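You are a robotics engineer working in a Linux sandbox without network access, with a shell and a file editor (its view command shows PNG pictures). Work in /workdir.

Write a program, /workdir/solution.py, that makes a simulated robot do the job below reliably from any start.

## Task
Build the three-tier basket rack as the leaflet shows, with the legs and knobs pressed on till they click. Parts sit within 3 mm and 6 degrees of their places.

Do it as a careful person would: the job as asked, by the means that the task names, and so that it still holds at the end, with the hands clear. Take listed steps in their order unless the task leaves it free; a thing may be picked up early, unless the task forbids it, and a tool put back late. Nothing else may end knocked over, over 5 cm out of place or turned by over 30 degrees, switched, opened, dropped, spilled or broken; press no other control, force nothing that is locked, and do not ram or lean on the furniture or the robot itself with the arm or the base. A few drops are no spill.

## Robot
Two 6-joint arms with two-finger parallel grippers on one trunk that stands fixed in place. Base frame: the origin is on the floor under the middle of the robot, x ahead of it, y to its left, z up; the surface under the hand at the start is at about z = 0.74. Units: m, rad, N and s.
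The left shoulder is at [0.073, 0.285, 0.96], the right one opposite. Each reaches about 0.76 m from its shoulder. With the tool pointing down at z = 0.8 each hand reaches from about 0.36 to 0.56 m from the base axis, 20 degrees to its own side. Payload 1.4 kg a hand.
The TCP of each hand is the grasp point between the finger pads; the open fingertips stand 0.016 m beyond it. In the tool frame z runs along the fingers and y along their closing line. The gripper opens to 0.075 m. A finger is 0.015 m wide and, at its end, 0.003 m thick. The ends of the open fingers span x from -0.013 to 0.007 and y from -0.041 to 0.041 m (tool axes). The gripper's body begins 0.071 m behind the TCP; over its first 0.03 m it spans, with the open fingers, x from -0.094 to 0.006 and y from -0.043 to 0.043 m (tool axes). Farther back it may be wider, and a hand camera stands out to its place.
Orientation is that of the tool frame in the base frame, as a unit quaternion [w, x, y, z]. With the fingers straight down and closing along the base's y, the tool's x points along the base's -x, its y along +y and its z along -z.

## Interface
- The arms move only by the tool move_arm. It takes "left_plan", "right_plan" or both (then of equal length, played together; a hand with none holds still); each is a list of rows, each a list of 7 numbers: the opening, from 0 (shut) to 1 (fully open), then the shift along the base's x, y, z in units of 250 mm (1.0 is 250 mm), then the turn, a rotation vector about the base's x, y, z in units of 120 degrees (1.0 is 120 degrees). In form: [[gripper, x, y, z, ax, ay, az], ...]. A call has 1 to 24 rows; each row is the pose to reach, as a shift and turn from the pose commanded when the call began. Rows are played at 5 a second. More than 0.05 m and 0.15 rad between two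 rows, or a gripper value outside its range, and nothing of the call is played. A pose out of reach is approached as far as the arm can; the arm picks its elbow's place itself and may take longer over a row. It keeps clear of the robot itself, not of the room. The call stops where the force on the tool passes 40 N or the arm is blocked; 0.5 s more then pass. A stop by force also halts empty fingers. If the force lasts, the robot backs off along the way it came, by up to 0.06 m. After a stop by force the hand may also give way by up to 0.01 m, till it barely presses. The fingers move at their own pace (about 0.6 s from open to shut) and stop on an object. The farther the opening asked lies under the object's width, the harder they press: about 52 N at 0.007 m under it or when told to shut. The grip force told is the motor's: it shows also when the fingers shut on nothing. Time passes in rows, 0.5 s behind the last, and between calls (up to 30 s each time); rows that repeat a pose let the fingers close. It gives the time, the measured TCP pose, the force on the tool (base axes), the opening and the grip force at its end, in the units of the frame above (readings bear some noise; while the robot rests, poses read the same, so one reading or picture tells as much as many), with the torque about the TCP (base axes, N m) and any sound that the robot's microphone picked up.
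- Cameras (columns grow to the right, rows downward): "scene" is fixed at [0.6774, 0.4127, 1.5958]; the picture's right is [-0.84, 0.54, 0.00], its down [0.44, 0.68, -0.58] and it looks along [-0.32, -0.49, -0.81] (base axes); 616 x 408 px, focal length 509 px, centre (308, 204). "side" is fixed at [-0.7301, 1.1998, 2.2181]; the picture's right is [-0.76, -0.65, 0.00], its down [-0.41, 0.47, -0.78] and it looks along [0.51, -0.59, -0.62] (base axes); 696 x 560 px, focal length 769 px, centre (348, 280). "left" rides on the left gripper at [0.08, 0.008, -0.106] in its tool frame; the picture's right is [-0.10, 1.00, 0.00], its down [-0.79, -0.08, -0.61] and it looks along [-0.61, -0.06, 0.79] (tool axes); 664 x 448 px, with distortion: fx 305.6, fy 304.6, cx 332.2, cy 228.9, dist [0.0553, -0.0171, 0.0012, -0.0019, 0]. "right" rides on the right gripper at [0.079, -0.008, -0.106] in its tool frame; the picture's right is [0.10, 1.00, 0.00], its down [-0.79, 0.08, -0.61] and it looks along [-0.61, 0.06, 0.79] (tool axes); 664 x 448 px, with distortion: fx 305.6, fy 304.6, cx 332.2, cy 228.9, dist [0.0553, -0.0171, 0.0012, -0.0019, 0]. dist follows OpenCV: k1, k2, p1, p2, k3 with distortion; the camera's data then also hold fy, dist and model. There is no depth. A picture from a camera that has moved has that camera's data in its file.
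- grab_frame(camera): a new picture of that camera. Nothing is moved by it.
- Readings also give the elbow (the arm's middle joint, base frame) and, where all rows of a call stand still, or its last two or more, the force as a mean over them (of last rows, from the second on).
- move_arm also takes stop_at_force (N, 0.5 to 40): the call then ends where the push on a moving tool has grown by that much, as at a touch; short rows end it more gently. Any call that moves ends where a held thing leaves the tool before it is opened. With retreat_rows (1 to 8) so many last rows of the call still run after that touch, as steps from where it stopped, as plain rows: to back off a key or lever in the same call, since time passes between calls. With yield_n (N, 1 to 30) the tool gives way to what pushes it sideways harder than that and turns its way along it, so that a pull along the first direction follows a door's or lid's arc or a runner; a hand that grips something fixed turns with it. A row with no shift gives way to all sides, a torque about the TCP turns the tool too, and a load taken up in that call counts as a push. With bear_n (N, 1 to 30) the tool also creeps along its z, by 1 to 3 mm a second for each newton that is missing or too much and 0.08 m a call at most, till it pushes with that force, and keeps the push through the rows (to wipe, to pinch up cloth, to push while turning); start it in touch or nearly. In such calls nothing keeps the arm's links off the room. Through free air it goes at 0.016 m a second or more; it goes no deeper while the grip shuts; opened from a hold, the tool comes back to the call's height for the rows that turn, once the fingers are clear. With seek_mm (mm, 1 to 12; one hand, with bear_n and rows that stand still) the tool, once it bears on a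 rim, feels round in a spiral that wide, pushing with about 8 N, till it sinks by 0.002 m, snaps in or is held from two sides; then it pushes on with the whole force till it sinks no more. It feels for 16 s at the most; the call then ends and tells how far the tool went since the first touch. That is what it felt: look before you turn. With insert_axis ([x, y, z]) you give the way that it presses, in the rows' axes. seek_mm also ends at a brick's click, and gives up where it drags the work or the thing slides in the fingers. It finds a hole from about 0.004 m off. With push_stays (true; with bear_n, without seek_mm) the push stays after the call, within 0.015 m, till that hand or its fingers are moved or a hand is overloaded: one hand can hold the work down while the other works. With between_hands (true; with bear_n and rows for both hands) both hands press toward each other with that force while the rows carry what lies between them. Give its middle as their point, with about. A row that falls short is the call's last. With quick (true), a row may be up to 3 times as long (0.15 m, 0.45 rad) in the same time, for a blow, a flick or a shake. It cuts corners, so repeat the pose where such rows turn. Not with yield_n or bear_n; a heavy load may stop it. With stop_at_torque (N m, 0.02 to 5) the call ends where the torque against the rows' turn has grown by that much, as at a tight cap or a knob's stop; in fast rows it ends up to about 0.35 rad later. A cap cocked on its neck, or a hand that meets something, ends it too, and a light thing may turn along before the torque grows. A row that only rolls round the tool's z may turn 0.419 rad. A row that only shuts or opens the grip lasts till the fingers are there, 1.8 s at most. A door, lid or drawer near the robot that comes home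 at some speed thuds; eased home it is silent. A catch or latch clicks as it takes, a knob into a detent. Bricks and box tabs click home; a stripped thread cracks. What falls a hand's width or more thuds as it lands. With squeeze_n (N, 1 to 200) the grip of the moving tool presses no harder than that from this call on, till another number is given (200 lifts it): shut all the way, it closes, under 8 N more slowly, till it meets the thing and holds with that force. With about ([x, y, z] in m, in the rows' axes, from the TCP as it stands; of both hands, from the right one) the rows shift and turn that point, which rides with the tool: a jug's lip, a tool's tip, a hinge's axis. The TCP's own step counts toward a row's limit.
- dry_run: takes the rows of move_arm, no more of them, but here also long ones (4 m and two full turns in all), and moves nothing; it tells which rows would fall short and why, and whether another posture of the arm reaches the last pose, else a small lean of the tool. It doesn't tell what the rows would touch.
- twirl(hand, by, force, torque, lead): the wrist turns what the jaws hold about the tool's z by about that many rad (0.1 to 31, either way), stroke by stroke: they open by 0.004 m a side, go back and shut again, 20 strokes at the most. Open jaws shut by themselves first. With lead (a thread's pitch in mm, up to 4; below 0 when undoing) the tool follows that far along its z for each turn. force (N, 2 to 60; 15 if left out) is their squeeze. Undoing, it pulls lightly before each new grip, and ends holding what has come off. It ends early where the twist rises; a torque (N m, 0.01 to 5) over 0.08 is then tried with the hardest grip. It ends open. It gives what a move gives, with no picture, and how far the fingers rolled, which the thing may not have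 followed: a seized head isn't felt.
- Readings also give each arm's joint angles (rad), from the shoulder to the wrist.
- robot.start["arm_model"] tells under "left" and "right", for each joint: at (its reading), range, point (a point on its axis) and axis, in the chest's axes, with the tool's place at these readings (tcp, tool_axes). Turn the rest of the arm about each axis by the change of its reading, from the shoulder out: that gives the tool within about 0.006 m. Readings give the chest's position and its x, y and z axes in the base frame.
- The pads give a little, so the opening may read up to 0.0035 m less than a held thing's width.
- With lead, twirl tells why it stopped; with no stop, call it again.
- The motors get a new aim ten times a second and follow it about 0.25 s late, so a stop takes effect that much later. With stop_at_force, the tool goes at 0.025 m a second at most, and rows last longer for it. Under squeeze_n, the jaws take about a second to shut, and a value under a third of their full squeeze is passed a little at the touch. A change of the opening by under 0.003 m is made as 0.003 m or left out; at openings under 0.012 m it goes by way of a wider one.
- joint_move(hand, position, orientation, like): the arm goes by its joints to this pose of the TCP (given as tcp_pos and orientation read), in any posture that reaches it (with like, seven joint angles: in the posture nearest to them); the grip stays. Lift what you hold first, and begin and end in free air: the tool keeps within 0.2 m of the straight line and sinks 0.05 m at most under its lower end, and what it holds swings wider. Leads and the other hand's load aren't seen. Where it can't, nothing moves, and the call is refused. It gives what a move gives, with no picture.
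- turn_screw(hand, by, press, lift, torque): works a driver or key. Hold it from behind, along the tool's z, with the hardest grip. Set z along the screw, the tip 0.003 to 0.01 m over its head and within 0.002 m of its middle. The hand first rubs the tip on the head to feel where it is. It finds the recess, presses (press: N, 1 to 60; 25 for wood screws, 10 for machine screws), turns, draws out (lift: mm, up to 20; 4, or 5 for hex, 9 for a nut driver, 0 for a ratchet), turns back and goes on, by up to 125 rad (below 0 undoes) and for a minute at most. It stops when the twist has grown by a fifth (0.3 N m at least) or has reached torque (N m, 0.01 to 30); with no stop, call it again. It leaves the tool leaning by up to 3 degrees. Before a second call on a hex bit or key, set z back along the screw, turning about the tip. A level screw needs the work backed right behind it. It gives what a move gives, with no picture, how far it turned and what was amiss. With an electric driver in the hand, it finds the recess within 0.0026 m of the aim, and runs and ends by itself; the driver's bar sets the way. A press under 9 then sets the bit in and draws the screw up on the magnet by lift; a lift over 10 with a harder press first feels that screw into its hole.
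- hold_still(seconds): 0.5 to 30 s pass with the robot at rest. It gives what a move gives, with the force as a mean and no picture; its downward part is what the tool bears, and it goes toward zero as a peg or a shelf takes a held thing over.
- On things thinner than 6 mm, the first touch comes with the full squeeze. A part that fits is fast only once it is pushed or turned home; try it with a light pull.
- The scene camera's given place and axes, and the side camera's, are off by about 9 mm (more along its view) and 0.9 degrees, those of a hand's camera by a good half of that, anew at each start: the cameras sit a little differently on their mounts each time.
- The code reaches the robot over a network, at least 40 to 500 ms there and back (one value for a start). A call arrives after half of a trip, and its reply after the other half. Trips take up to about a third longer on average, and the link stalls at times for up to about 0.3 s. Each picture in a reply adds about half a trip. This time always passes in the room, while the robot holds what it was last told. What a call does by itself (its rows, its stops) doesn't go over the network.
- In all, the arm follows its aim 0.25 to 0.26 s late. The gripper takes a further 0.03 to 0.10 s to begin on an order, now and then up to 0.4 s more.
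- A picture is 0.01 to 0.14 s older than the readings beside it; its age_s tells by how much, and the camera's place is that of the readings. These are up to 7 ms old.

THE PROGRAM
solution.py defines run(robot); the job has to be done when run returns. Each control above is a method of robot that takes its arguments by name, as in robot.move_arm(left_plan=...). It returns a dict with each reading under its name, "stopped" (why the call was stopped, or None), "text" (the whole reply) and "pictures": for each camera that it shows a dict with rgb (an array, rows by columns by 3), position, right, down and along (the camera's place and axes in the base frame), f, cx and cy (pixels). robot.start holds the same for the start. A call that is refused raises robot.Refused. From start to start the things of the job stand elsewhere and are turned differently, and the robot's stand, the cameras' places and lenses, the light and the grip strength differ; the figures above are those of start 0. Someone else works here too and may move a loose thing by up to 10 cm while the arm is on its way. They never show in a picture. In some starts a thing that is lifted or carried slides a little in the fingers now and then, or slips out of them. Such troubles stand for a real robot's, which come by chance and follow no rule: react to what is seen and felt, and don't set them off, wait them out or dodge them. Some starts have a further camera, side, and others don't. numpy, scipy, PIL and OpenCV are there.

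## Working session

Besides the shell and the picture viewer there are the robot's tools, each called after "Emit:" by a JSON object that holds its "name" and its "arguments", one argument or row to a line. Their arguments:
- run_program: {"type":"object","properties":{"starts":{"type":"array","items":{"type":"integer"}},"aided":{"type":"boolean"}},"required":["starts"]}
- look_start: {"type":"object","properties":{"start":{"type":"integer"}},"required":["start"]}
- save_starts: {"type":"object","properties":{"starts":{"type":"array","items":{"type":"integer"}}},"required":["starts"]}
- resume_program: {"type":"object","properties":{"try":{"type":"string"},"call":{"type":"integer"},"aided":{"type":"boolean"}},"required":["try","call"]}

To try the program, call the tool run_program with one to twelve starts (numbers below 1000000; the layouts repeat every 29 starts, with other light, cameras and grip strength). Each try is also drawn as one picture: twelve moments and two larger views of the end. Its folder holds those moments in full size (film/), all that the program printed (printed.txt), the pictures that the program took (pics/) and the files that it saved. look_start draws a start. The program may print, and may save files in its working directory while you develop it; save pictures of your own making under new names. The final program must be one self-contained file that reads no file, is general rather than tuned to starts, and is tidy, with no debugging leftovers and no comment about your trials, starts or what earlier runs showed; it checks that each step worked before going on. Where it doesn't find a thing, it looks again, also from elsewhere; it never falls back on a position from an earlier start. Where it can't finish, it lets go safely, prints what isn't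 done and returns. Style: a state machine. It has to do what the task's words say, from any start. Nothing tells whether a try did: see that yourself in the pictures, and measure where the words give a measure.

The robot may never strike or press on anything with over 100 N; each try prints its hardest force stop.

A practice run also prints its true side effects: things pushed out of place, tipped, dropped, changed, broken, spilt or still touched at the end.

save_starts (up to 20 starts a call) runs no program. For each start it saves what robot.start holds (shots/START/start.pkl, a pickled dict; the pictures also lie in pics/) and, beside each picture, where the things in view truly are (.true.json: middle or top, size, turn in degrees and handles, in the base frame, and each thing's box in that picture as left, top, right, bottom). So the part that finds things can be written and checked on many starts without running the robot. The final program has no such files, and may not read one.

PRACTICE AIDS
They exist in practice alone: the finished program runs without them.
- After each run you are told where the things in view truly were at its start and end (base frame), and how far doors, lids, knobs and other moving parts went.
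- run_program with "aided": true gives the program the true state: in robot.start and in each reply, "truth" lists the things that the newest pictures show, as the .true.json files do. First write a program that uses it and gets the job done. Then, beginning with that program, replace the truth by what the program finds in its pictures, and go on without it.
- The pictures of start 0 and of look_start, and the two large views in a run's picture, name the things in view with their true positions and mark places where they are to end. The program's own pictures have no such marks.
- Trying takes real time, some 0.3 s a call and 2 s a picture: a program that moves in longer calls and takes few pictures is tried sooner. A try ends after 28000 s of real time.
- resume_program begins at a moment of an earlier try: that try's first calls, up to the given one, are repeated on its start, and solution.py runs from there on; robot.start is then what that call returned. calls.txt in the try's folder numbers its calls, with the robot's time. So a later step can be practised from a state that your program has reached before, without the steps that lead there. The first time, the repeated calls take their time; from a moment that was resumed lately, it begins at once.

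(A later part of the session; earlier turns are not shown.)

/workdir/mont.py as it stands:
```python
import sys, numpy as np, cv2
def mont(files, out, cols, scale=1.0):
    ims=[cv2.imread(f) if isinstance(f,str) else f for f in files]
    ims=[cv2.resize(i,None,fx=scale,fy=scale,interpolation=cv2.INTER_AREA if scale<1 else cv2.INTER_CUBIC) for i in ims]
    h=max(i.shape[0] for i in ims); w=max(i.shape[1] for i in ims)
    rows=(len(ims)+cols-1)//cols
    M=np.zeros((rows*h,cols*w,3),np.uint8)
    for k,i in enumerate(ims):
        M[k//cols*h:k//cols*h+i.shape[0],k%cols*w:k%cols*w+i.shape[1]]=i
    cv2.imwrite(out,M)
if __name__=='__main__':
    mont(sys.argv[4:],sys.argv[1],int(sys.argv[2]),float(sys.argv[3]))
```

```bash
cd /workdir && cat src/j_rig.py src/k_scout.py
```

```text
# ---------------------------------------------------------------- talking to the robot

SHAKE = np.array([9, 25, -22, 24, 16, 14]) * 1e-3


class Trouble(Exception):
    """A step didn't go as planned."""


class Lost(Trouble):
    """The rack isn't where it was."""


class Stopped(Trouble):
    """A move ended early."""


class Slipped(Trouble):
    """A part has left the fingers."""

    def __init__(self, arm):
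        super().__init__(f"the {arm.held.kind.name} has slipped out of the {arm.side} hand")
        self.arm, self.part = arm, arm.held


class Rig:
    """The two arms and the cameras. The joints are springs with friction, so the motors are told to aim beyond where
    a joint should go, and are shaken to rest where it must be exact."""

    def __init__(self, robot):
        self.robot = robot
        self.arms = [Arm(side, robot.start) for side in ("left", "right")]
        self.cameras = {}
        self.tables = {}
        self.clicks = 0
        for arm, other in zip(self.arms, self.arms[::-1]):
            arm.other = other
            picture = robot.start["pictures"][arm.side]
            view = View(picture, inv(arm.reading) @ camera_pose(picture), arm.node)
            Fit([view], {view: [4.5 * MM] * 3 + [0.006] * 3}, arm.fingers(), reach=30)
            arm.mount = view.place

    def play(self, arm, aims, opening=None):
        """Have the motors aim at these angles, one after the other."""
        arm.opening = min(arm.opening if opening is None else opening, OPEN)
        rows = [arm.aim]
        for aim in aims:
            step = gap(arm.commanded(aim), arm.commanded(rows[-1]))
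            n = int(max(np.linalg.norm(step[:3]) / 0.048, np.linalg.norm(step[3:]) / 0.145)) + 1
            rows += list(np.linspace(rows[-1], aim, n + 1)[1:])
        rows = rows[1:]
        while rows:
            start = arm.commanded(arm.aim)
            steps = [gap(tool, start) for tool in arm.commanded(np.array(rows[:24]))]
            count = next((k for k, step in enumerate(steps) if np.linalg.norm(step[3:]) > 2.0), len(steps))
            plan = [[arm.opening / OPEN] + list(step[:3] / 0.25) + list(step[3:] / (120 * DEG)) for step in steps[:count]]
            try:
                reply = self.robot.move_arm(**{arm.side + "_plan": [[float(x) for x in row] for row in plan]})
            except self.robot.Refused as refusal:
                raise Trouble(f"a move was refused: {refusal}")
            arm.aim, rows = rows[count - 1], rows[count:]
            self.hear(reply)
            if reply["stopped"]:
                arm.aim, arm.adrift = arm.q, True
            for each in self.arms:
                if each.held and each.width < 0.4 * each.grasp.width:
                    slip, each.held, each.sag = Slipped(each), None, SAG
                    raise slip
            if reply["stopped"]:
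                raise Stopped(f"the {arm.side} arm was stopped: {reply['stopped']}")

    def hear(self, reply):
        for arm in self.arms:
            arm.read(reply)
            arm.update()
        self.clicks += sum(str(reply.get("heard")).count(sound) for sound in ("click", "snap"))

    @staticmethod
    def paced(arm, corners):
        """Angles along a path of corners, as far apart as the rows may be, with a soft start and end."""
        path = [corners[0]]
        for a, b in zip(corners, corners[1:]):
            tools = arm.commanded(np.linspace(a, b, 7))
            steps = np.array([gap(*pair) for pair in zip(tools, tools[1:])])
            rows = 6 * max(np.linalg.norm(steps[:, :3], axis=1).max() / 0.04, np.linalg.norm(steps[:, 3:], axis=1).max() / 0.13)
            path += list(np.linspace(a, b, int(rows) + 2)[1:])
        if length_of(path[-2:]) > 0.035:
            path.insert(-1, 0.3 * path[-2] + 0.7 * path[-1])
        if length_of(path[:2]) > 0.035 and arm.held:
            path.insert(1, 0.7 * path[0] + 0.3 * path[1])

    def draw(self, arm, path, opening, shake):
        """Draw the joints along a path against their friction; with shake, end by shaking them to rest."""
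        aims, lead = [], np.zeros(6)
        for q, step in zip(path[1:], np.diff(path, axis=0)):
            way = np.clip(step / 0.003, -1, 1)
            lead = way + (1 - np.abs(way)) * lead
            aims.append(q + lead * arm.friction(q))
        swing = SHAKE + arm.friction(path[-1]) - FRICTION
        aims += [path[-1] + swing * size * (-1) ** k for k, size in enumerate(np.arange(shake, 0.01, -0.125))]
        self.play(arm, np.array(aims + [path[-1]] * (shake > 0)) - arm.sag, opening)

    def move(self, arm, corners, opening=None, shake=0.0):
        """Go along a path of corners. If the arm is stopped, it goes back a little along the way it came."""
        path = self.paced(arm, [arm.q] + list(corners))
        try:
            self.draw(arm, path, opening, shake)
        except Stopped:
            reached = np.linalg.norm((path - arm.q) * LEVERS, axis=1).argmin()
            way = [q for q in path[:reached + 1][::-1] if length_of([q, arm.q]) < 0.15]
            self.draw(arm, self.paced(arm, [arm.q] + way + [arm.q] * (not way)), None, 0.5)
            raise
        if arm.adrift and shake > 0.7 and not (arm.held and arm.held.kind is BASKET):
            arm.aim, arm.adrift = arm.q - arm.sag, False
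        if shake >= 1:  # DEV
            log("  sag", (arm.q - arm.aim) * 1e3, "miss", arm.jacobian(arm.q)[:3] @ (arm.q - path[-1]) * 1e3)

    def push(self, arm, q, point, force, shake=0.0):
        """From these angles, push with a force at a point of the held part and ease off."""
        lean = arm.pushing(q, point, force)
        shares = [(0.3, 0), (0.65, 0), (1, 1), (1, -1), (1, 0.7), (1, -0.4), (0.5, 0), (0.2, 0), (0.04, 0), (0.04, 0)]
        self.play(arm, [q - arm.sag + lean * share + SHAKE * shake * size for share, size in shares])

    def grip(self, arm, opening):
        self.play(arm, [arm.aim] * 2, opening)

    def picture(self, camera):
        return self.robot.grab_frame(camera=camera)["pictures"][camera]

    def toned(self, view, camera):
        colour = view.table_colour()
        if colour is not None:
            self.tables[camera] = colour.astype(np.float32)
        view.table = self.tables.get(camera, view.table)
        return view

    def look(self, arm):
        """A picture from a hand's camera, with the robot left out."""
        view = View(self.picture(arm.side), arm.mount, arm.node)
        view.cover(arm.gripper() + arm.other.gripper(), 2)
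        centres, radii = arm.other.balls(arm.other.q, arm.other.width)
        view.cover_balls(centres[radii > 0.014], radii[radii > 0.014])
        return self.toned(view, arm.side)

    def overlook(self, camera):
        """A picture from a fixed camera, with the arms left out."""
        picture = self.picture(camera)
        view = View(picture, self.cameras.setdefault(camera, camera_pose(picture)))
        for arm in self.arms:
            centres, radii = arm.balls(arm.q, arm.width)
            view.cover_balls(centres, radii + 0.015)
        return self.toned(view, camera)


class Mover:
    """Moves an arm through free air, with the other one out of its way."""

    def __init__(self, rig, planner):
        self.rig, self.planner = rig, planner

    def reach(self, arm, q, opening=None, skip=(), shake=0.0):
        """Go to these angles by any free way, and say whether there was one."""
        if not arm.other.held and q is not arm.parking:
            self.park(arm.other)
        corners = self.planner.route(arm, q, arm.width if opening is None else max(opening, arm.width), skip)
        if corners:
            self.rig.move(arm, corners[1:], opening, shake)
        return bool(corners)

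    def travel(self, arm, q, opening=None, skip=(), shake=0.0):
        if not self.reach(arm, q, opening, skip, shake):
            raise Trouble(f"the {arm.side} arm finds no free way")

    def park(self, arm):
        if length_of([arm.q, arm.parking]) > 0.08:
            self.travel(arm, arm.parking)

    def glide(self, arm, *tools, shake=0.0, step=10 * MM):
        """Take the tool in straight lines through poses nearby."""
        path = []
        for start, end in zip((arm.node.place,) + tools, tools):
            way = gap(end, start)
            count = int(np.linalg.norm(way * [1, 1, 1, 0.1, 0.1, 0.1]) / step) + 1
            path += [arm.angles(nudge(start, way * (k + 1) / count)) for k in range(count)]
        self.rig.move(arm, path, shake=shake)


# ---------------------------------------------------------------- looking for the parts

SURE = 0.2


class Scout:
    """Keeps the world's list of parts true to the pictures."""

    def __init__(self, rig, world, mover):
        self.rig, self.world, self.mover = rig, world, mover
        self.spots = CELLS[3:-6:2, 4:-4:2, 0].reshape(-1, 3)
        self.unseen = np.where(self.spots[:, 1] < 0.42, 1.0, 0.2)

    def of(self, kind, colour):
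        """The parts of a kind, the surest first."""
        return sorted((part for part in self.world.bodies() if part.kind is kind and part.colour == colour),
                      key=lambda part: -part.trust())

    def missing(self):
        return [(kind, colour) for kind, colour, count in KIT
                if sum(part.trust() >= SURE for part in self.of(kind, colour)) < count]

    def observe(self, view, known_only=False):
        """Follow, drop and add loose parts by what a picture shows."""
        doubts = []
        for part in [part for part in self.world.parts if part.parent is None and not part.built]:
            seen = self.follow(view, part)
            if seen.shown > 0.5 and seen.score < 0.8:
                doubts.append((part, seen))
        lacking = [] if known_only else self.missing()
        for kind, colour, count in KIT:
            doubted = [(part, seen) for part, seen in doubts if part.kind is kind and part.colour == colour]
            if not doubted and ((kind, colour) not in lacking or kind is DIVIDER and (HOLDER, "wood") in lacking):
                continue
            known = [body for part in self.world.parts if all(part is not d for d, _ in doubted)
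                     for body in [part] + part.contents]
            for new in find(view, kind, colour, known):
                old = next((d for d in doubted if np.linalg.norm(d[0].middle() - new.middle()) < 0.03), None)
                if old:
                    doubted.remove(old)
                    if new.score > old[1].score + 0.03:
                        old[0].place = new.place
                    old[0].credit(new.score)
                elif self.plausible(new):
                    new.credit(new.score)
                    self.world.parts.append(new)
            for part, seen in doubted:
                if seen.score < 0.45:
                    self.world.remove(part)
            for extra in self.of(kind, colour)[count + (count > 1):]:
                self.world.remove(extra)
        self.world.carve(view)

    def follow(self, view, part):
        """Fit a known part to a picture, and keep the fit if it is good and from about as near as the last."""
        others, before = self.world.bodies(), part.place
        seen = Evidence(view, part, others)
        if seen.shown < 0.12:
            return seen
        seen = locate(view, [part] + part.contents, {part: loose(0.004, 0.08)}, others, (7, 3))
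        distance = np.linalg.norm(part.middle() - view.world()[:3, 3]) / max(seen.shown, 0.1) ** 0.5
        moved = np.linalg.norm(part.place[:3, 3] - before[:3, 3]) > 0.01 * (1 + distance)
        if (seen.score > 0.6 or seen.edges > 0.75) and (distance < 1.3 * part.distance or moved and seen.score > 0.8):
            part.place, part.distance = part.kind.level(part.place, before), distance
        else:
            part.place = before
        if seen.shown > 0.5 and seen.score >= 0.8:
            part.credit(seen.score)
        return seen

    def plausible(self, part):
        """Whether a new part lies on the bench and clear of the others."""
        skin = apply(part.place, part.kind.skin)
        return skin[:, 0].min() > BENCH_LOW[0] - 0.01 and all(
            body.shape.distance(apply(inv(body.world()), skin)).min() > -2.5 * MM for body in self.world.standing())

    def viewpoint(self, arm, points, weights, count=300, heights=(0.88, 1.02)):
        """Angles from which a hand's camera sees much of these points, nearby and from above."""
        centre = points[RANDOM.choice(len(points), count, p=weights / weights.sum())]
        azimuth = np.arctan2(centre[:, 1] - arm.foot[1], centre[:, 0] - arm.foot[0])
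        tilt, swing, roll = RANDOM.uniform([-15, -35, -90], [45, 35, 90], (count, 3)).T * DEG
        axes = turns(azimuth, 2) @ turns(math.pi - tilt, 1) @ turns(swing, 0) @ turns(roll, 2)
        sight = axes @ unit(np.array([-0.3, 0, 1]))
        drop = RANDOM.uniform(*heights, count) + 0.1 - centre[:, 2]
        eyes = centre + sight * (drop / np.minimum(sight[:, 2], -0.3))[:, None] + RANDOM.normal(0, 0.02, (count, 3))
        tools = poses(eyes - axes @ CAMERA, axes)
        q, slack = arm.solve(tools)
        ok = (slack > 0.1) & (sight[:, 2] < -0.6)
        if ok.any():
            ok[ok] = self.world.room(*arm.balls(q[ok], OPEN), other=arm.other.balls(arm.other.parking, OPEN)) > 0.03
        gains = []
        for camera in tools[ok] @ arm.mount:
            seen = apply(inv(camera), points)
            x, y = (seen[:, :2] / np.maximum(seen[:, 2:], 1e-3)).T
            shown = (np.abs(x) < 0.95) & (y > -0.66) & (y < 0.12)
            gains.append((weights * shown / np.maximum(np.linalg.norm(seen, axis=1), 0.3) ** 2).sum())
        return [q[ok][k] for k in np.argsort(gains)[::-1][:4]]

    def visit(self, arm, viewpoints):
        """A picture from the first of these viewpoints that the arm can get to, fixed in the base frame."""
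        for q in viewpoints:
            if self.mover.reach(arm, q, OPEN, shake=0.75):
                view = self.rig.look(arm)
                view.attach(None)
                return view
        return None

    def note(self, view):
        """Mark the spots of the bench that a picture showed well."""
        pixels, ok = view.shown(apply(inv(view.world()), self.spots))
        eye = view.world()[:3, 3]
        ok &= np.linalg.norm(self.spots - eye, axis=1) < 0.5
        for body in self.world.standing():
            into = inv(body.world())
            ok[ok] = np.isinf(body.shape.hit(apply(into, eye), (self.spots[ok] - eye) @ into[:3, :3].T))
        self.unseen[ok] *= 0.1

    def survey(self):
        """Look at the baskets from both hands to learn the arms' faults, and find the parts in these pictures."""
        self.world.carve(self.rig.overlook("scene"))
        for arm in self.rig.arms[::-1]:
            self.mover.park(arm)
        fixed = [self.rig.overlook(camera) for camera in ("scene", "side") if camera in self.rig.robot.start["pictures"]]
        wide = loose(0.02, 0.2, 0.012, 0.05)
        for view in fixed:
            self.world.carve(view)
        rough = [part for kind, colour, _ in KIT[:3] for part in find(fixed[0], kind, colour, [], rests=kind.rests[:1], free=wide)[:1]]
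        corners = np.array([apply(part.place, corner) for part in rough for corner in POSTS]).reshape(-1, 3)
        shots, sightings, unknown = [], [], np.where(self.world.clean(self.spots), 0.4, 1.5)
        for arm in self.rig.arms:
            count, weights = 0, np.where(np.linalg.norm(corners - arm.foot, axis=1) < 0.78, 25.0, 0.1)
            for _ in range(8):
                near = np.linalg.norm(self.spots - arm.foot, axis=1) < 0.7
                view = self.visit(arm, self.viewpoint(arm, np.vstack([self.spots, corners]),
                                                      np.append(self.unseen * near * unknown + 1e-3, weights), 120))
                if view:
                    shots.append((arm, arm.q, view))
                    self.note(view)
                    weights[view.shown(apply(inv(view.place), corners))[1]] *= 0.7
                    found = self.sightings(arm, view, wide)
                    sightings += found
                    count += bool(found)
                if count == 4:
                    break
        if not sightings:
            raise Trouble("no basket can be seen")
        for colour, place in calibrate(self.rig.arms, sightings).items():
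            self.world.parts.append(Part(BASKET, colour, place))
            self.world.parts[-1].credit(1.0)
        self.world.unknown[:], self.world.cleanness[:] = True, 0
        for camera, view in zip(list(self.rig.cameras), fixed):
            Fit([view], {view: [0.012] * 3 + [0.02] * 3}, self.world.parts, reach=20)
            self.rig.cameras[camera] = view.place
        for arm, q, view in shots:
            view.place = arm.tool(q) @ arm.mount
            self.observe(view)
        for view in fixed:
            self.world.carve(view)
        for arm in self.rig.arms:
            arm.update()

    @staticmethod
    def sightings(arm, view, free):
        found = []
        for kind, colour, _ in KIT[:3]:
            for part in find(view, kind, colour, [], rests=kind.rests[:1], free=free, least=0.76)[:1]:
                fit = Fit([view], {part: 2 * free}, [part], reach=3)
                turn = np.kron(np.eye(2), arm.node.place[:3, :3].T)
                found.append((arm, arm.q, colour, inv(arm.node.place) @ part.place, turn @ fit.spread(part) @ turn.T))
        return found

    def focus(self, arm, part):
        """Find a part anew from close by."""
        whole = part.parent if isinstance(part.parent, Part) else part
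        whole.distance = 1.0
        view = self.rig.look(arm)
        if whole.kind in (BASKET, HOLDER):
            free = {whole: loose(4 * MM, 4 * DEG, 0.01 * MM, 0.01 * DEG), arm.node: loose(0.01 * MM, 0.01 * DEG, 3 * MM, 0.5 * DEG)}
            locate(view, [whole] + whole.contents, free, self.world.bodies(), (7, 3, 20))
            arm.trim = arm.node.place @ inv(arm.tool(arm.q))
        self.observe(view)
        if whole not in self.world.parts:
            self.doubt(whole)
            raise Trouble(f"the {whole.kind.name} isn't where it was")
        seen = Evidence(view, part, self.world.bodies())
        log("focus", part.kind.name, f"shown {seen.shown:.2f} score {seen.score:.2f}")
        if seen.score < 0.6 and seen.edges < 0.8:
            self.doubt(whole)
            raise Trouble(f"the {part.kind.name} can't be made out")

    def doubt(self, part):
        """Have the next search look for a part again, first where it was."""
        part.credits = 0.0
        self.unseen += 30 * np.exp(-(np.linalg.norm((self.spots - part.middle())[:, :2], axis=1) / 0.1) ** 2)

    def forget(self, part):
        self.doubt(part)
        self.world.remove(part)

    def face(self, arm, body):
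        """A picture of a body from some place over it."""
        points = apply(body.world(), body.kind.skin)
        return self.visit(arm, self.viewpoint(arm, points, np.ones(len(points)), heights=points[:, 2].max() + np.array([0.03, 0.17])))

    def refind(self, seat):
        """Find the rack anew by the basket on this seat, its top one."""
        site, free = seat.chain()[-1], [arm for arm in self.rig.arms if not arm.held]
        for attempt in range(5):
            view = self.face(free[attempt % len(free)], seat.part) if attempt else self.rig.overlook("scene")
            found = view and find(view, BASKET, seat.colour, [], BASKET.rests[:1], least=0.62, level=seat.world()[2, 3])
            if found:
                shift = BASKET.nearest_spin(found[0].place, seat.world()) @ inv(seat.world())
                log("refound", attempt, found[0].score, gap(shift @ site.place, site.place) * S6)
                site.place = BASKET.level(shift @ site.place, site.place)
                return
        raise Trouble("the rack can't be found")

    def search(self):
        """Take one more picture of where the bench has been seen least."""
        unknown = np.where(self.world.clean(self.spots), 0.2, 1)
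        wants = [self.unseen * unknown * (np.linalg.norm(self.spots - arm.foot, axis=1) < 0.76) for arm in self.rig.arms]
        arm, weights = max(zip(self.rig.arms, wants), key=lambda pair: pair[1].sum() * RANDOM.uniform(0.5, 1))
        view = self.visit(arm, self.viewpoint(arm, self.spots, weights + 1e-9))
        if view:
            self.observe(view)
            self.note(view)
        self.unseen *= 0.9
        self.unseen += 0.002
```

```bash
cd /workdir && cat src/l_hands.py; cat dv.py; cat src/z_dev.py
```

```text
# ---------------------------------------------------------------- the rack

PITCH = 101.2 * MM
STUD = 12 * MM
HOVER = 20 * MM
PRESSES = (19, 23, 27, 31)


class Seat(Node):
    """Where a part is to go. Over the last `depth` of its way down it slides on to what is there. A cup is brought
    in sideways, along its seat's y, till it leans on the wall."""

    def __init__(self, kind, colour, place, parent=None, depth=0.0):
        super().__init__(place, parent)
        self.kind, self.colour, self.depth = kind, colour, depth
        self.ghost = Part(kind, colour, np.eye(4), self)
        self.part = None
        self.rise = depth + HOVER * (1.5 if kind is BASKET and parent else 1)
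        self.clicks = parent is not None and kind in (LEG, KNOB)
        self.sideways = EY * (parent is not None and kind is CUP)

    def over(self, height, short=0.0):
        return raised(self.world() @ pose(-short * self.sideways), height)


def leaflet():
    """The leaflet's steps, each a list of seats. The first seat is the rack's site on the bench."""
    steps, basket = [], None
    for colour, post in (("green", (LEG, "white")), ("yellow", (LEG, "white")), ("red", (KNOB, "black"))):
        basket = Seat(BASKET, colour, pose(PITCH * EZ), basket, STUD if basket else 0.0)
        steps += [[basket], [Seat(DIVIDER, "white", flat_pose(0, 0, FLOOR, 90 * DEG), basket, 36 * MM)],
                  [Seat(*post, pose(point), basket, STUD) for point in POSTS]]
    return steps + [[Seat(CUP, "blue", flat_pose(end * 113 * MM, 0, 0, end * 90 * DEG), basket, 16 * MM) for end in (-1, 1)]]


# ---------------------------------------------------------------- what the hands do

ARM_PLAY = np.array([1.5 * MM] * 3 + [0.3 * DEG] * 3)
PINCH_PLAY = np.array([3 * MM, 0.4 * MM, 3 * MM, 0.7 * DEG, 4 * DEG, 0.7 * DEG])


SLIDES = lattice((9, 0.75), 0, (9, 1.5), 0, (15, 1.875), 0)
WIDE_SLIDES = lattice((24, 1.5), 0, (24, 3), 0, (60, 3.75), 0)
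SHIFTS = lattice((9, 1), (9, 1), (9, 1.5), 0, 0, 0)
SKIDS = lattice((24, 1.5), (24, 1.5), 0, 0, 0, (6, 1.5))


def lift_of(part):
    return 0.03 if part.world()[2, 3] > TABLE + 4 * MM and part.kind in (DIVIDER, BASKET, CUP) else 0.02


def size_of(way):
    """The length of a nudge, a degree counting about as much as a millimetre."""
    return np.linalg.norm(way * [1, 1, 1, 0.05, 0.05, 0.05])


class Hands:
    def __init__(self, rig, world, planner, mover, scout):
        self.rig, self.world, self.planner, self.mover, self.scout = rig, world, planner, mover, scout

    def take(self, stance):
        """Look at a part from close by, grip it and lift it."""
        arm, grasp, part = stance.arm, stance.grasp, stance.at
        arm.trim = np.eye(4)
        for _ in range(3):
            before = stance.tool
            self.mover.travel(arm, arm.angles(backed(before, STANDOFF)), grasp.opening, shake=0.75)
            self.scout.focus(arm, part)
            place = part.kind.nearest_spin(part.world(), stance.place)
            stances = self.planner.stances(arm, [grasp], place[None], lift_of(part), [part])
            if not stances:
                raise Trouble(f"there is no room to grip the {part.kind.name} that way")
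            stance = stances[0]
            log("restance", gap(stance.tool, before) * S6)
            if size_of(gap(stance.tool, before)) < 8 * MM:
                break
        lift = lift_of(part)
        self.close(arm, part, grasp, stance.place)
        self.mover.glide(arm, raised(arm.node.place, lift))
        arm.trim = np.eye(4)
        arm.update()
        if part.kind is BASKET:
            self.find_held(self.rig.look(arm), arm)

    def close(self, arm, part, grasp, place):
        """Move in and shut the fingers on a part that is at this pose."""
        self.mover.glide(arm, backed(place @ grasp.tool, 0.025), place @ grasp.tool, shake=0.625)
        log("at grasp", gap(arm.node.place, place @ grasp.tool) * S6)
        self.rig.grip(arm, 0.0)
        log("closed", arm.width * 1e3, grasp.width * 1e3)
        if not max(grasp.width - 4.5 * MM, MM) < arm.width < grasp.width + 2 * MM:
            self.rig.grip(arm, grasp.opening)
            self.mover.glide(arm, backed(arm.node.place, STANDOFF))
            raise Trouble(f"the fingers didn't get the {part.kind.name}")
        self.world.remove(part)
        self.world.parts.append(part)
        part.credit(1.0)
        off = gap(inv(arm.node.place) @ place @ grasp.tool, np.eye(4))
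        arm.pinch.place = nudge(np.eye(4), off * [1, 0, 1, 0, 1, 0])
        part.place, part.parent = inv(grasp.tool), arm.pinch
        arm.held, arm.grasp = part, grasp

    def hand_over(self, give, receive):
        """One hand holds the part out, and the other takes it."""
        giver, taker, part = give.arm, receive.arm, give.arm.held
        self.mover.travel(giver, give.q, shake=0.75)
        self.sight(giver)
        taker.trim = np.eye(4)
        place = part.kind.nearest_spin(part.world(), receive.place)
        self.mover.travel(taker, taker.angles(backed(place @ receive.grasp.tool, STANDOFF)), receive.grasp.opening, shake=0.75)
        view = self.rig.look(taker)
        before = giver.node.place  # DEV
        seen = locate(view, [part], {giver.node: 1.5 * ARM_PLAY}, self.world.bodies(), (SHIFTS, 3))
        log("  pass fit", gap(giver.node.place, before) * S6, f"shown {seen.shown:.2f} score {seen.score:.2f} edges {seen.edges:.2f}")
        show(view, [part])
        if seen.edges < MADE_OUT:
            raise Trouble(f"the {taker.side} hand can't make out the {part.kind.name}")
        giver.trim = giver.node.place @ inv(giver.tool(giver.q))
        self.close(taker, part, receive.grasp, part.kind.nearest_spin(part.world(), receive.place))
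        self.let_go(giver)
        self.mover.park(giver)

    def let_go(self, arm):
        """Open the fingers and draw them back."""
        arm.held, arm.sag = None, SAG
        self.rig.grip(arm, arm.grasp.opening)
        self.mover.glide(arm, backed(arm.node.place, STANDOFF))

    def holding(self, arm):
        """The stance of an arm with the grasp that it turns out to have."""
        part = arm.held
        arm.grasp = Grasp(inv(arm.pinch.place @ part.place), arm.grasp.width, 0)
        arm.pinch.place, part.place = np.eye(4), inv(arm.grasp.tool)
        stance = Stance(arm, arm.grasp, part.world(), arm.q, 0)
        stance.at = part
        return stance

    def find_held(self, view, arm):
        """Find how the part lies in the fingers, and say whether it could be made out."""
        part, before = arm.held, arm.pinch.place
        searches = (3, 30, SLIDES, WIDE_SLIDES) if part.kind is BASKET else (SLIDES, WIDE_SLIDES)
        seen = locate(view, [part], {arm.pinch: PINCH_PLAY}, self.world.bodies(), searches)
        log("  held", part.kind.name, f"shown {seen.shown:.2f} score {seen.score:.2f} edges {seen.edges:.2f}", gap(arm.pinch.place, before) * S6)
        if size_of(gap(arm.pinch.place, np.eye(4))) > 9 * MM:
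            show(view, [part], self.world.bodies())
            raise Trouble(f"the {part.kind.name} has slid in the fingers")
        return seen.edges > MADE_OUT

    def find_rack(self, view, arm, basket):
        """Find where the hand is by a basket of the rack. Returns the play of what was moved, and the parts to see."""
        free = {basket.chain()[-1]: loose(3 * MM, 2 * DEG, 0.01 * MM, 0.01 * DEG), arm.node: ARM_PLAY}
        free.setdefault(basket, loose(0.5 * MM, 0.3 * DEG, 0.5 * MM, 0.3 * DEG))
        parts = sorted((part for part in self.world.parts if part.built and basket in part.chain()),
                       key=lambda part: part is not basket.part)
        priors = [node.place for node in free]  # DEV
        seen = locate(view, parts[:1], free, self.world.bodies(), (12, 3, 30, SKIDS))
        log("  rack", f"shown {seen.shown:.2f} score {seen.score:.2f} edges {seen.edges:.2f}", [gap(n.place, p) * S6 for n, p in zip(free, priors)])
        if seen.edges < MADE_OUT:
            show(view, parts, self.world.bodies())
            raise Lost(f"the {basket.colour} basket isn't where it was")
        return free, parts

    def sight(self, arm, seat=None, held=True):
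        """Find in a picture how the part lies in the fingers, and where the hand is by the basket that has the seat."""
        view = self.rig.look(arm)
        if held and not self.find_held(view, arm):
            show(view, [arm.held], self.world.bodies())
            raise Trouble(f"the {arm.held.kind.name} in the fingers can't be made out")
        free, bodies = self.find_rack(view, arm, seat.parent) if seat else ({}, [])
        if held:
            free[arm.pinch], bodies = PINCH_PLAY, [arm.held] + bodies
        Fit([view], free, bodies, self.world.bodies(), reach=3)
        arm.trim = arm.node.place @ inv(arm.tool(arm.q))
        show(view, bodies, self.world.bodies())

    def tool_for(self, arm, place):
        """The tool's pose that has the held part at a pose that looks like this one."""
        return arm.held.kind.nearest_spin(place, arm.held.world()) @ inv(arm.pinch.place @ arm.held.place)

    def miss(self, arm, place):
        return gap(arm.held.world(), arm.held.kind.nearest_spin(place, arm.held.world()))

    def hover(self, stance):
        """Carry the part to just over its seat."""
        arm, seat = stance.arm, stance.at
        place = seat.kind.nearest_spin(seat.over(seat.rise, 12 * MM), stance.place)
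        self.mover.travel(arm, arm.angles(place @ inv(arm.pinch.place @ arm.held.place)), shake=1.0)
        if seat.kind is BASKET and not arm.adrift:
            arm.sag = arm.q - arm.aim

    def lay(self, stance):
        """Set the held part down on the bench."""
        arm, part, seat = stance.arm, stance.arm.held, stance.at
        self.hover(stance)
        self.find_held(self.rig.look(arm), arm)
        self.mover.glide(arm, self.tool_for(arm, seat.over(4 * MM)))
        self.mover.glide(arm, self.tool_for(arm, seat.over(-1.5 * MM)), shake=0.5, step=3 * MM)
        log("laid", self.miss(arm, seat.world()) * S6)
        if self.miss(arm, seat.world())[2] > 7 * MM:
            self.withdraw(arm, seat)
            raise Trouble(f"something lies under the {part.kind.name}")
        part.place, part.parent = part.kind.level(part.world(), part.kind.nearest_spin(seat.world(), part.world())), None
        self.let_go(arm)
        self.scout.focus(arm, part)

    def peek(self, arm, seat):
        """Look past a held basket, from wherever nearby most of the rack's top shows."""
        view, centre = self.rig.look(arm), self.tool_for(arm, seat.over(seat.rise))
        others, here, options = self.world.bodies(), arm.node.place, []
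        below = [part for part in self.world.parts if part.built and seat.parent in part.chain()]
        for shift in ring(0, 0, 0, 0.04, 8):
            tool = pose(shift) @ centre
            q, slack = arm.solve(inv(arm.trim) @ tool)
            if slack > 0.05 and self.world.room(*arm.balls(q, arm.width, arm.load())) > 6 * MM:
                arm.node.place = tool
                options.append((sum(len(view.outline(part, others)[0]) for part in below), tool))
        arm.node.place = here
        log("peek", [count for count, _ in options])
        self.mover.glide(arm, max(options, key=lambda option: option[0], default=(0, centre))[1], shake=1.0)
        self.sight(arm, seat)
        self.mover.glide(arm, self.tool_for(arm, seat.over(seat.rise - 5 * MM)))

    def align(self, arm, seat, dither):
        """Bring the part to just over where it starts to slide on."""
        for _ in range(3):
            self.mover.glide(arm, self.tool_for(arm, dither @ seat.over(seat.depth + 4 * MM, 5 * MM)), shake=1.0)
            sag = arm.q - arm.aim
            self.sight(arm, None if seat.kind is BASKET else seat)
            miss = self.miss(arm, dither @ seat.over(seat.depth + 4 * MM, 5 * MM))
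            log("aligned", miss * S6)
            if size_of(miss * [1, 1, 0.3, 0.5, 0.5, 1]) < 1.1 * MM:
                break
            arm.sag = (arm.sag + sag) / 2

    def enter(self, arm, seat, dither):
        """Lower the part gently and say whether it went on."""
        tools = [self.tool_for(arm, dither @ seat.over(height, -2 * MM)) for height in (seat.depth + 3 * MM, seat.depth - 6 * MM, 0)]
        self.mover.glide(arm, *tools, step=2.5 * MM if seat.depth < 0.02 else 4 * MM)
        log("down", self.miss(arm, seat.world()) * S6, arm.force)
        point = (arm.node.place[:3, 3] + seat.world()[:3, 3]) / 2 if seat.kind is BASKET else seat.world()[:3, 3]
        self.rig.push(arm, arm.angles(tools[-1]), point, -3.5 * EZ, shake=0.7)
        log("nudged", self.miss(arm, seat.world()) * S6, arm.force)
        self.sight(arm, None if seat.kind is BASKET else seat, held=not seat.clicks)
        miss = self.miss(arm, seat.world())
        log("seen", miss * S6)
        return np.linalg.norm(miss[:3]) < 6 * MM and np.linalg.norm(miss[3:]) < (2.5 if seat.kind is BASKET else 7) * DEG

    def slide_on(self, arm, seat):
        """Try till the part goes on, each time a little aside of the last."""
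        clicks = self.rig.clicks
        for attempt in range(5):
            dither = pose(min(attempt, 1) * 1.2 * MM * ring(0, 0, 0, 1, 4)[attempt % 4])
            self.sight(arm, None if seat.kind is BASKET else seat)
            if seat.kind is BASKET:
                self.peek(arm, seat)
            self.align(arm, seat, dither)
            if self.enter(arm, seat, dither) or seat.clicks and self.rig.clicks > clicks:
                return
            self.withdraw(arm, seat)
        raise Trouble(f"the {seat.kind.name} won't go on")

    def withdraw(self, arm, seat):
        height = seat.rise - max(self.miss(arm, seat.world())[2], 0)
        if height > 3 * MM:
            self.mover.glide(arm, raised(arm.node.place, height), shake=0.75)

    def press(self, arm, seat, clicks):
        """Press harder and harder till the part clicks. The push leans toward the rack's middle, lest the rack tip."""
        point, site = seat.world()[:3, 3], seat.chain()[-1].world()[:3, 3]
        way = unit(unit((site - point) * [1, 1, 0]) * 0.1 - EZ)
        q = arm.angles(raised(arm.node.place, -self.miss(arm, seat.world())[2]))
        for force in PRESSES:
            self.rig.push(arm, q, point, force * way)
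            log("pressed", force, self.rig.clicks - clicks, self.miss(arm, seat.world()) * S6)
            if self.rig.clicks > clicks:
                return
        raise Trouble(f"the {seat.kind.name} doesn't click")

    def mate(self, stance):
        """Slide the held part on to its seat, press it home if it is to click, and let go."""
        arm, part, seat = stance.arm, stance.arm.held, stance.at
        self.hover(stance)
        clicks = self.rig.clicks
        try:
            self.slide_on(arm, seat)
            if seat.clicks:
                self.press(arm, seat, clicks)
        except Trouble:
            if not (seat.clicks and self.rig.clicks > clicks):
                if arm.held:
                    self.withdraw(arm, seat)
                raise
        part.place, part.parent = seat.kind.nearest_spin(seat.world(), part.world()), None
        arm.held = None

    def check(self, arm, part, seat):
        """Whether a picture shows the part on its seat; None if it doesn't show the part."""
        view, others = self.rig.look(arm), self.world.bodies()
        free, bodies = ({}, []) if seat.kind is BASKET else self.find_rack(view, arm, seat.parent)
        part.place = seat.kind.nearest_spin(seat.world(), part.place)
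        play = loose(2 * MM, 2 * DEG, 2 * MM, 2 * DEG)
        seen = locate(view, [part], {part: play}, others, (3, SHIFTS) + (30,) * (part.colour != "white"))
        Fit([view], {part: play, **free}, [part] + bodies, others, reach=3)
        miss = gap(part.place, seat.kind.nearest_spin(seat.world(), part.place))
        log("CHECK", part.kind.name, f"shown {seen.shown:.2f} score {seen.score:.2f} edges {seen.edges:.2f}", miss * S6)
        show(view, [part] + bodies, others)
        if seen.edges > MADE_OUT:
            return bool(np.abs(miss[:3]).max() < 4 * MM and np.abs(miss[3:]).max() < (2 if seat.kind is BASKET else 5) * DEG)
        return None
import pickle,glob,time,os,sys
for f in sorted(glob.glob('/workdir/src/[a-w]_*.py'))+['/workdir/src/z_dev.py']: exec(compile(open(f).read(),f,'exec'))
sys.path.insert(0,'/workdir')
from mont import mont
def rundir(r): return glob.glob(f'/workdir/runs/{r}*')[0]
def replies(r):
    out={}
    with open(rundir(r)+'/dev/replies.pk','rb') as f:
        while True:
            try: n,name,kw,rep=pickle.load(f)
            except EOFError: return out
            out[n]=(name,kw,rep)
class Replay:
    def __init__(s,r):
        s.rep=replies(r); s.start=pickle.load(open(rundir(r)+'/dev/start.pk','rb')); s.Refused=Exception
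    def __getattr__(s,name):
        def call(**kw):
            if DEV['calls'] not in s.rep: raise SystemExit('replay over')
            n,k,rep=s.rep[DEV['calls']]
            if n!=name or (name=='grab_frame' and k!=kw): raise SystemExit(f'replay diverged at {DEV["calls"]}: {n} vs {name}')
            return dict(rep,pictures={c:dict(p,rgb=cv2.imdecode(p['rgb'],1)) for c,p in rep['pictures'].items()})
        return call
def load(r,call,name='*'):
    os.makedirs('/workdir/tmp/d',exist_ok=True)
    f=sorted(glob.glob(rundir(r)+f'/dev/s{call:04d}_{name}.pk'),key=os.path.getmtime)[0]
    return restore(f,Recorder(Replay(r)))
def scatter(pts,xr,yr,title='',size=(330,230)):
    im=np.full((size[1],size[0],3),255,np.uint8); P=lambda x,y:(int((x-xr[0])/(xr[1]-xr[0])*size[0]),int((yr[1]-y)/(yr[1]-yr[0])*size[1]))
    for y in np.linspace(*yr,7)[1:-1]: cv2.line(im,P(xr[0],y),P(xr[1],y),(225,225,225),1); cv2.putText(im,f'{y:.3g}',P(xr[0],y),0,.35,(0,0,0),1)
    for x in np.linspace(*xr,5)[1:-1]: cv2.putText(im,f'{x:.2g}',(P(x,0)[0],size[1]-3),0,.35,(0,0,0),1)
    C=dict(r=(0,0,255),b=(255,0,0),g=(0,160,0),y=(0,200,220),k=(0,0,0))
    for x,y,c,m in pts: cv2.drawMarker(im,P(x,y),C[c],cv2.MARKER_DIAMOND if m else cv2.MARKER_TILTED_CROSS,6,1)
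    cv2.putText(im,title,(40,12),0,.4,(0,0,0),1); cv2.rectangle(im,(0,0),(size[0]-1,size[1]-1),(0,0,0),1); return im
def pic(r,call,R={}):
    if r not in R: R.clear(); R[r]=replies(r)
    return cv2.imdecode(list(R[r][call][2]['pictures'].values())[0]['rgb'],1)[...,::-1].copy()
def topmap(job,extra=(),k=5):
    W=job.world; h=np.logical_and.accumulate(W.unknown,2).sum(2)
    im=np.full(h.shape+(3,),255,np.uint8); im[W.cleanness<=0]=(200,230,255); im[h>0]=np.stack([200-h*9]*3,-1)[h>0]
    im=cv2.resize(im[::-1,::-1],None,fx=k,fy=k,interpolation=cv2.INTER_NEAREST)
    P=lambda p:np.stack([(BENCH_HIGH[1]-p[...,1])/CELL*k+k/2,(BENCH_HIGH[0]-p[...,0])/CELL*k+k/2],-1).astype(np.int32)
    C=dict(green=(0,160,0),yellow=(0,200,230),red=(0,0,220),blue=(255,0,0),white=(255,0,255),black=(0,0,0),wood=(40,90,150))
    for b in W.bodies(): cv2.polylines(im,[cv2.convexHull(P(apply(b.world(),b.shape.corners)))],True,C[b.colour],1)
    cv2.polylines(im,[cv2.convexHull(P(apply(job.foreman.site.world(),BASKET.shape.corners)))],True,(255,255,0),1)
    for a in W.arms: cv2.circle(im,tuple(int(v) for v in P(a.foot)),int(.6/CELL*k),(200,200,0),1)
    cv2.line(im,tuple(int(v) for v in P(np.array([W.near,1]))),tuple(int(v) for v in P(np.array([W.near,-1]))),(0,128,0),1)
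    for p in extra: cv2.circle(im,tuple(int(v) for v in P(np.asarray(p))),2,(0,0,255),-1)
    return im


# ---------------------------------------------------------------- DEV
import pickle, gzip, os, time, sys, traceback, glob
np.set_printoptions(precision=2, suppress=True, linewidth=170)
S6 = np.array([1e3] * 3 + [57.3] * 3)
DEV = dict(calls=0, t0=time.time(), log=None, replies=[], simt=0.0, shown=0)


def log(*a):
    line = f"[{DEV['calls']} {DEV['simt']:.0f}s {time.process_time():.0f}c] " + " ".join(str(x) for x in a)
    if DEV["log"]:
        DEV["log"].write(line + "\n"); DEV["log"].flush()
    else:
        print(line)


def describe(plan):
    def one(s):
        return f"{s.arm.side[0]} c{s.cost:.1f} at{s.tool[:3,3]*1e3//1} tilt{angle_between(-EZ,s.tool[:3,2])/DEG:.0f}"
    g = plan.take.grasp
    log("PLAN", plan.take.at.colour, plan.take.at.kind.name, one(plan.take), "->", "pass " + one(plan.give) + " " + one(plan.receive) + " ->" if plan.give else "",
        "SEAT" if plan.put.at.parent else "spot", one(plan.put), "grasp", g.tool[:3, 3] * 1e3 // 1, g.tool[:3, 2])


def drawn(v, bodies, s=1.5, others=()):
    im = cv2.resize(v.rgb[..., ::-1].astype(np.uint8), None, fx=s, fy=s, interpolation=cv2.INTER_CUBIC)
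    for b in bodies:
        P, u, n, o = v.outline(b, list(bodies) + list(others))
        for p, k in zip(u, o):
            cv2.circle(im, (int(((p[0] + .5) * s - .5) * 16), int(((p[1] + .5) * s - .5) * 16)), 11, (255, 0, 255) if k else (255, 255, 0), -1, cv2.LINE_AA, 4)
    return im


def show(view, bodies, others=()):
    if DEV.get("dir"):
        DEV["shown"] += 1
        cv2.imwrite(f"{DEV['dir']}/v{DEV['calls']:04d}_{DEV['shown']}.jpg", drawn(view, bodies, 1.5, others))


def constants():
    out = {"TRUNK": TRUNK, "PALM": PALM}
    for k in (BASKET, DIVIDER, LEG, KNOB, CUP, HOLDER):
        out["K" + k.name] = k; out["S" + k.name] = k.shape
    return out


class Saver(pickle.Pickler):
    def persistent_id(self, obj):
        if isinstance(obj, Recorder): return "robot"
        if isinstance(obj, type) and obj.__module__ == Node.__module__: return "T" + obj.__name__
        if isinstance(obj, Grasp):
            for k in (BASKET, DIVIDER, LEG, KNOB, CUP):
                if any(obj is g for g in k.grasps): return ("G", k.name, obj.tool.tobytes(), obj.width)
        if isinstance(obj, (Kind, Shape)):
            return next(n for n, c in constants().items() if c is obj)
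        return None


class Loader(pickle.Unpickler):
    def persistent_load(self, pid):
        if pid == "robot": return self.robot
        if isinstance(pid, tuple):
            tool = np.frombuffer(pid[2]).reshape(4, 4).copy()
            return next((g for g in constants()["K" + pid[1]].grasps if np.allclose(g.tool, tool, atol=1e-6)), Grasp(tool, pid[3], 0))
        if pid[0] == "T" and pid != "TRUNK": return globals()[pid[1:]]
        return constants()[pid]


def checkpoint(job, state):
    log("STATE", state.__name__)
    if DEV.get("dir"):
        field, job.world.field = job.world.field, None
        pairs, job.mover.planner.pairs = job.mover.planner.pairs, {}
        with gzip.open(f"{DEV['dir']}/s{DEV['calls']:04d}_{state.__name__}.pk", "wb", 1) as f:
            Saver(f).dump((job, state.__name__, RANDOM.bit_generator.state, DEV["calls"]))
        job.world.field, job.mover.planner.pairs = field, pairs


def restore(path, robot):
    loader = Loader(gzip.open(path)); loader.robot = robot
    job, name, RANDOM.bit_generator.state, DEV["calls"] = loader.load()
    return job, getattr(job, name)


class Recorder:
    def __init__(self, robot):
        self.robot, self.start = robot, robot.start
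        self.Refused = getattr(robot, "Refused", Exception)

    def __getattr__(self, name):
        def call(**kw):
            DEV["calls"] += 1
            reply = getattr(self.robot, name)(**kw)
            DEV["simt"] = reply.get("time", DEV["simt"])
            if DEV.get("dir"):
                with open(f"{DEV['dir']}/replies.pk", "ab") as f:
                    light = dict(reply, pictures={c: dict(p, rgb=cv2.imencode(".png", p["rgb"], [cv2.IMWRITE_PNG_COMPRESSION, 1])[1]) for c, p in (reply.get("pictures") or {}).items()})
                    pickle.dump((DEV["calls"], name, kw, light), f)
            if name != "grab_frame":
                odd = [l for l in reply["text"].split("\n") if l.strip() and not l.startswith(("left_", "right_", "time", "chest", "left ", "right "))]
                if odd: log("  TEXT", " | ".join(odd)[:400])
            return reply
        return call


def run(robot):
    os.makedirs("dev", exist_ok=True)
    DEV["dir"] = "dev"; DEV["log"] = open("log.txt", "w")
    rec = Recorder(robot)
    pickle.dump(robot.start, open("dev/start.pk", "wb"))
    global print
    say = print
    print = lambda *a: (log("PRINT", *a), say(*a))
    try:
        if RESUME:
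            job, state = restore(RESUME, rec)
            state = getattr(job, RESUME_STATE) if RESUME_STATE else state
        else:
            job = Job(rec); state = job.survey
        job.run(state)
    except SystemExit:
        pass
    except Exception:
        log(traceback.format_exc()); say(traceback.format_exc()[-600:])
    say("calls", DEV["calls"], "sim", DEV["simt"], "cpu", round(time.process_time()), "real", round(time.time() - DEV["t0"]))
```

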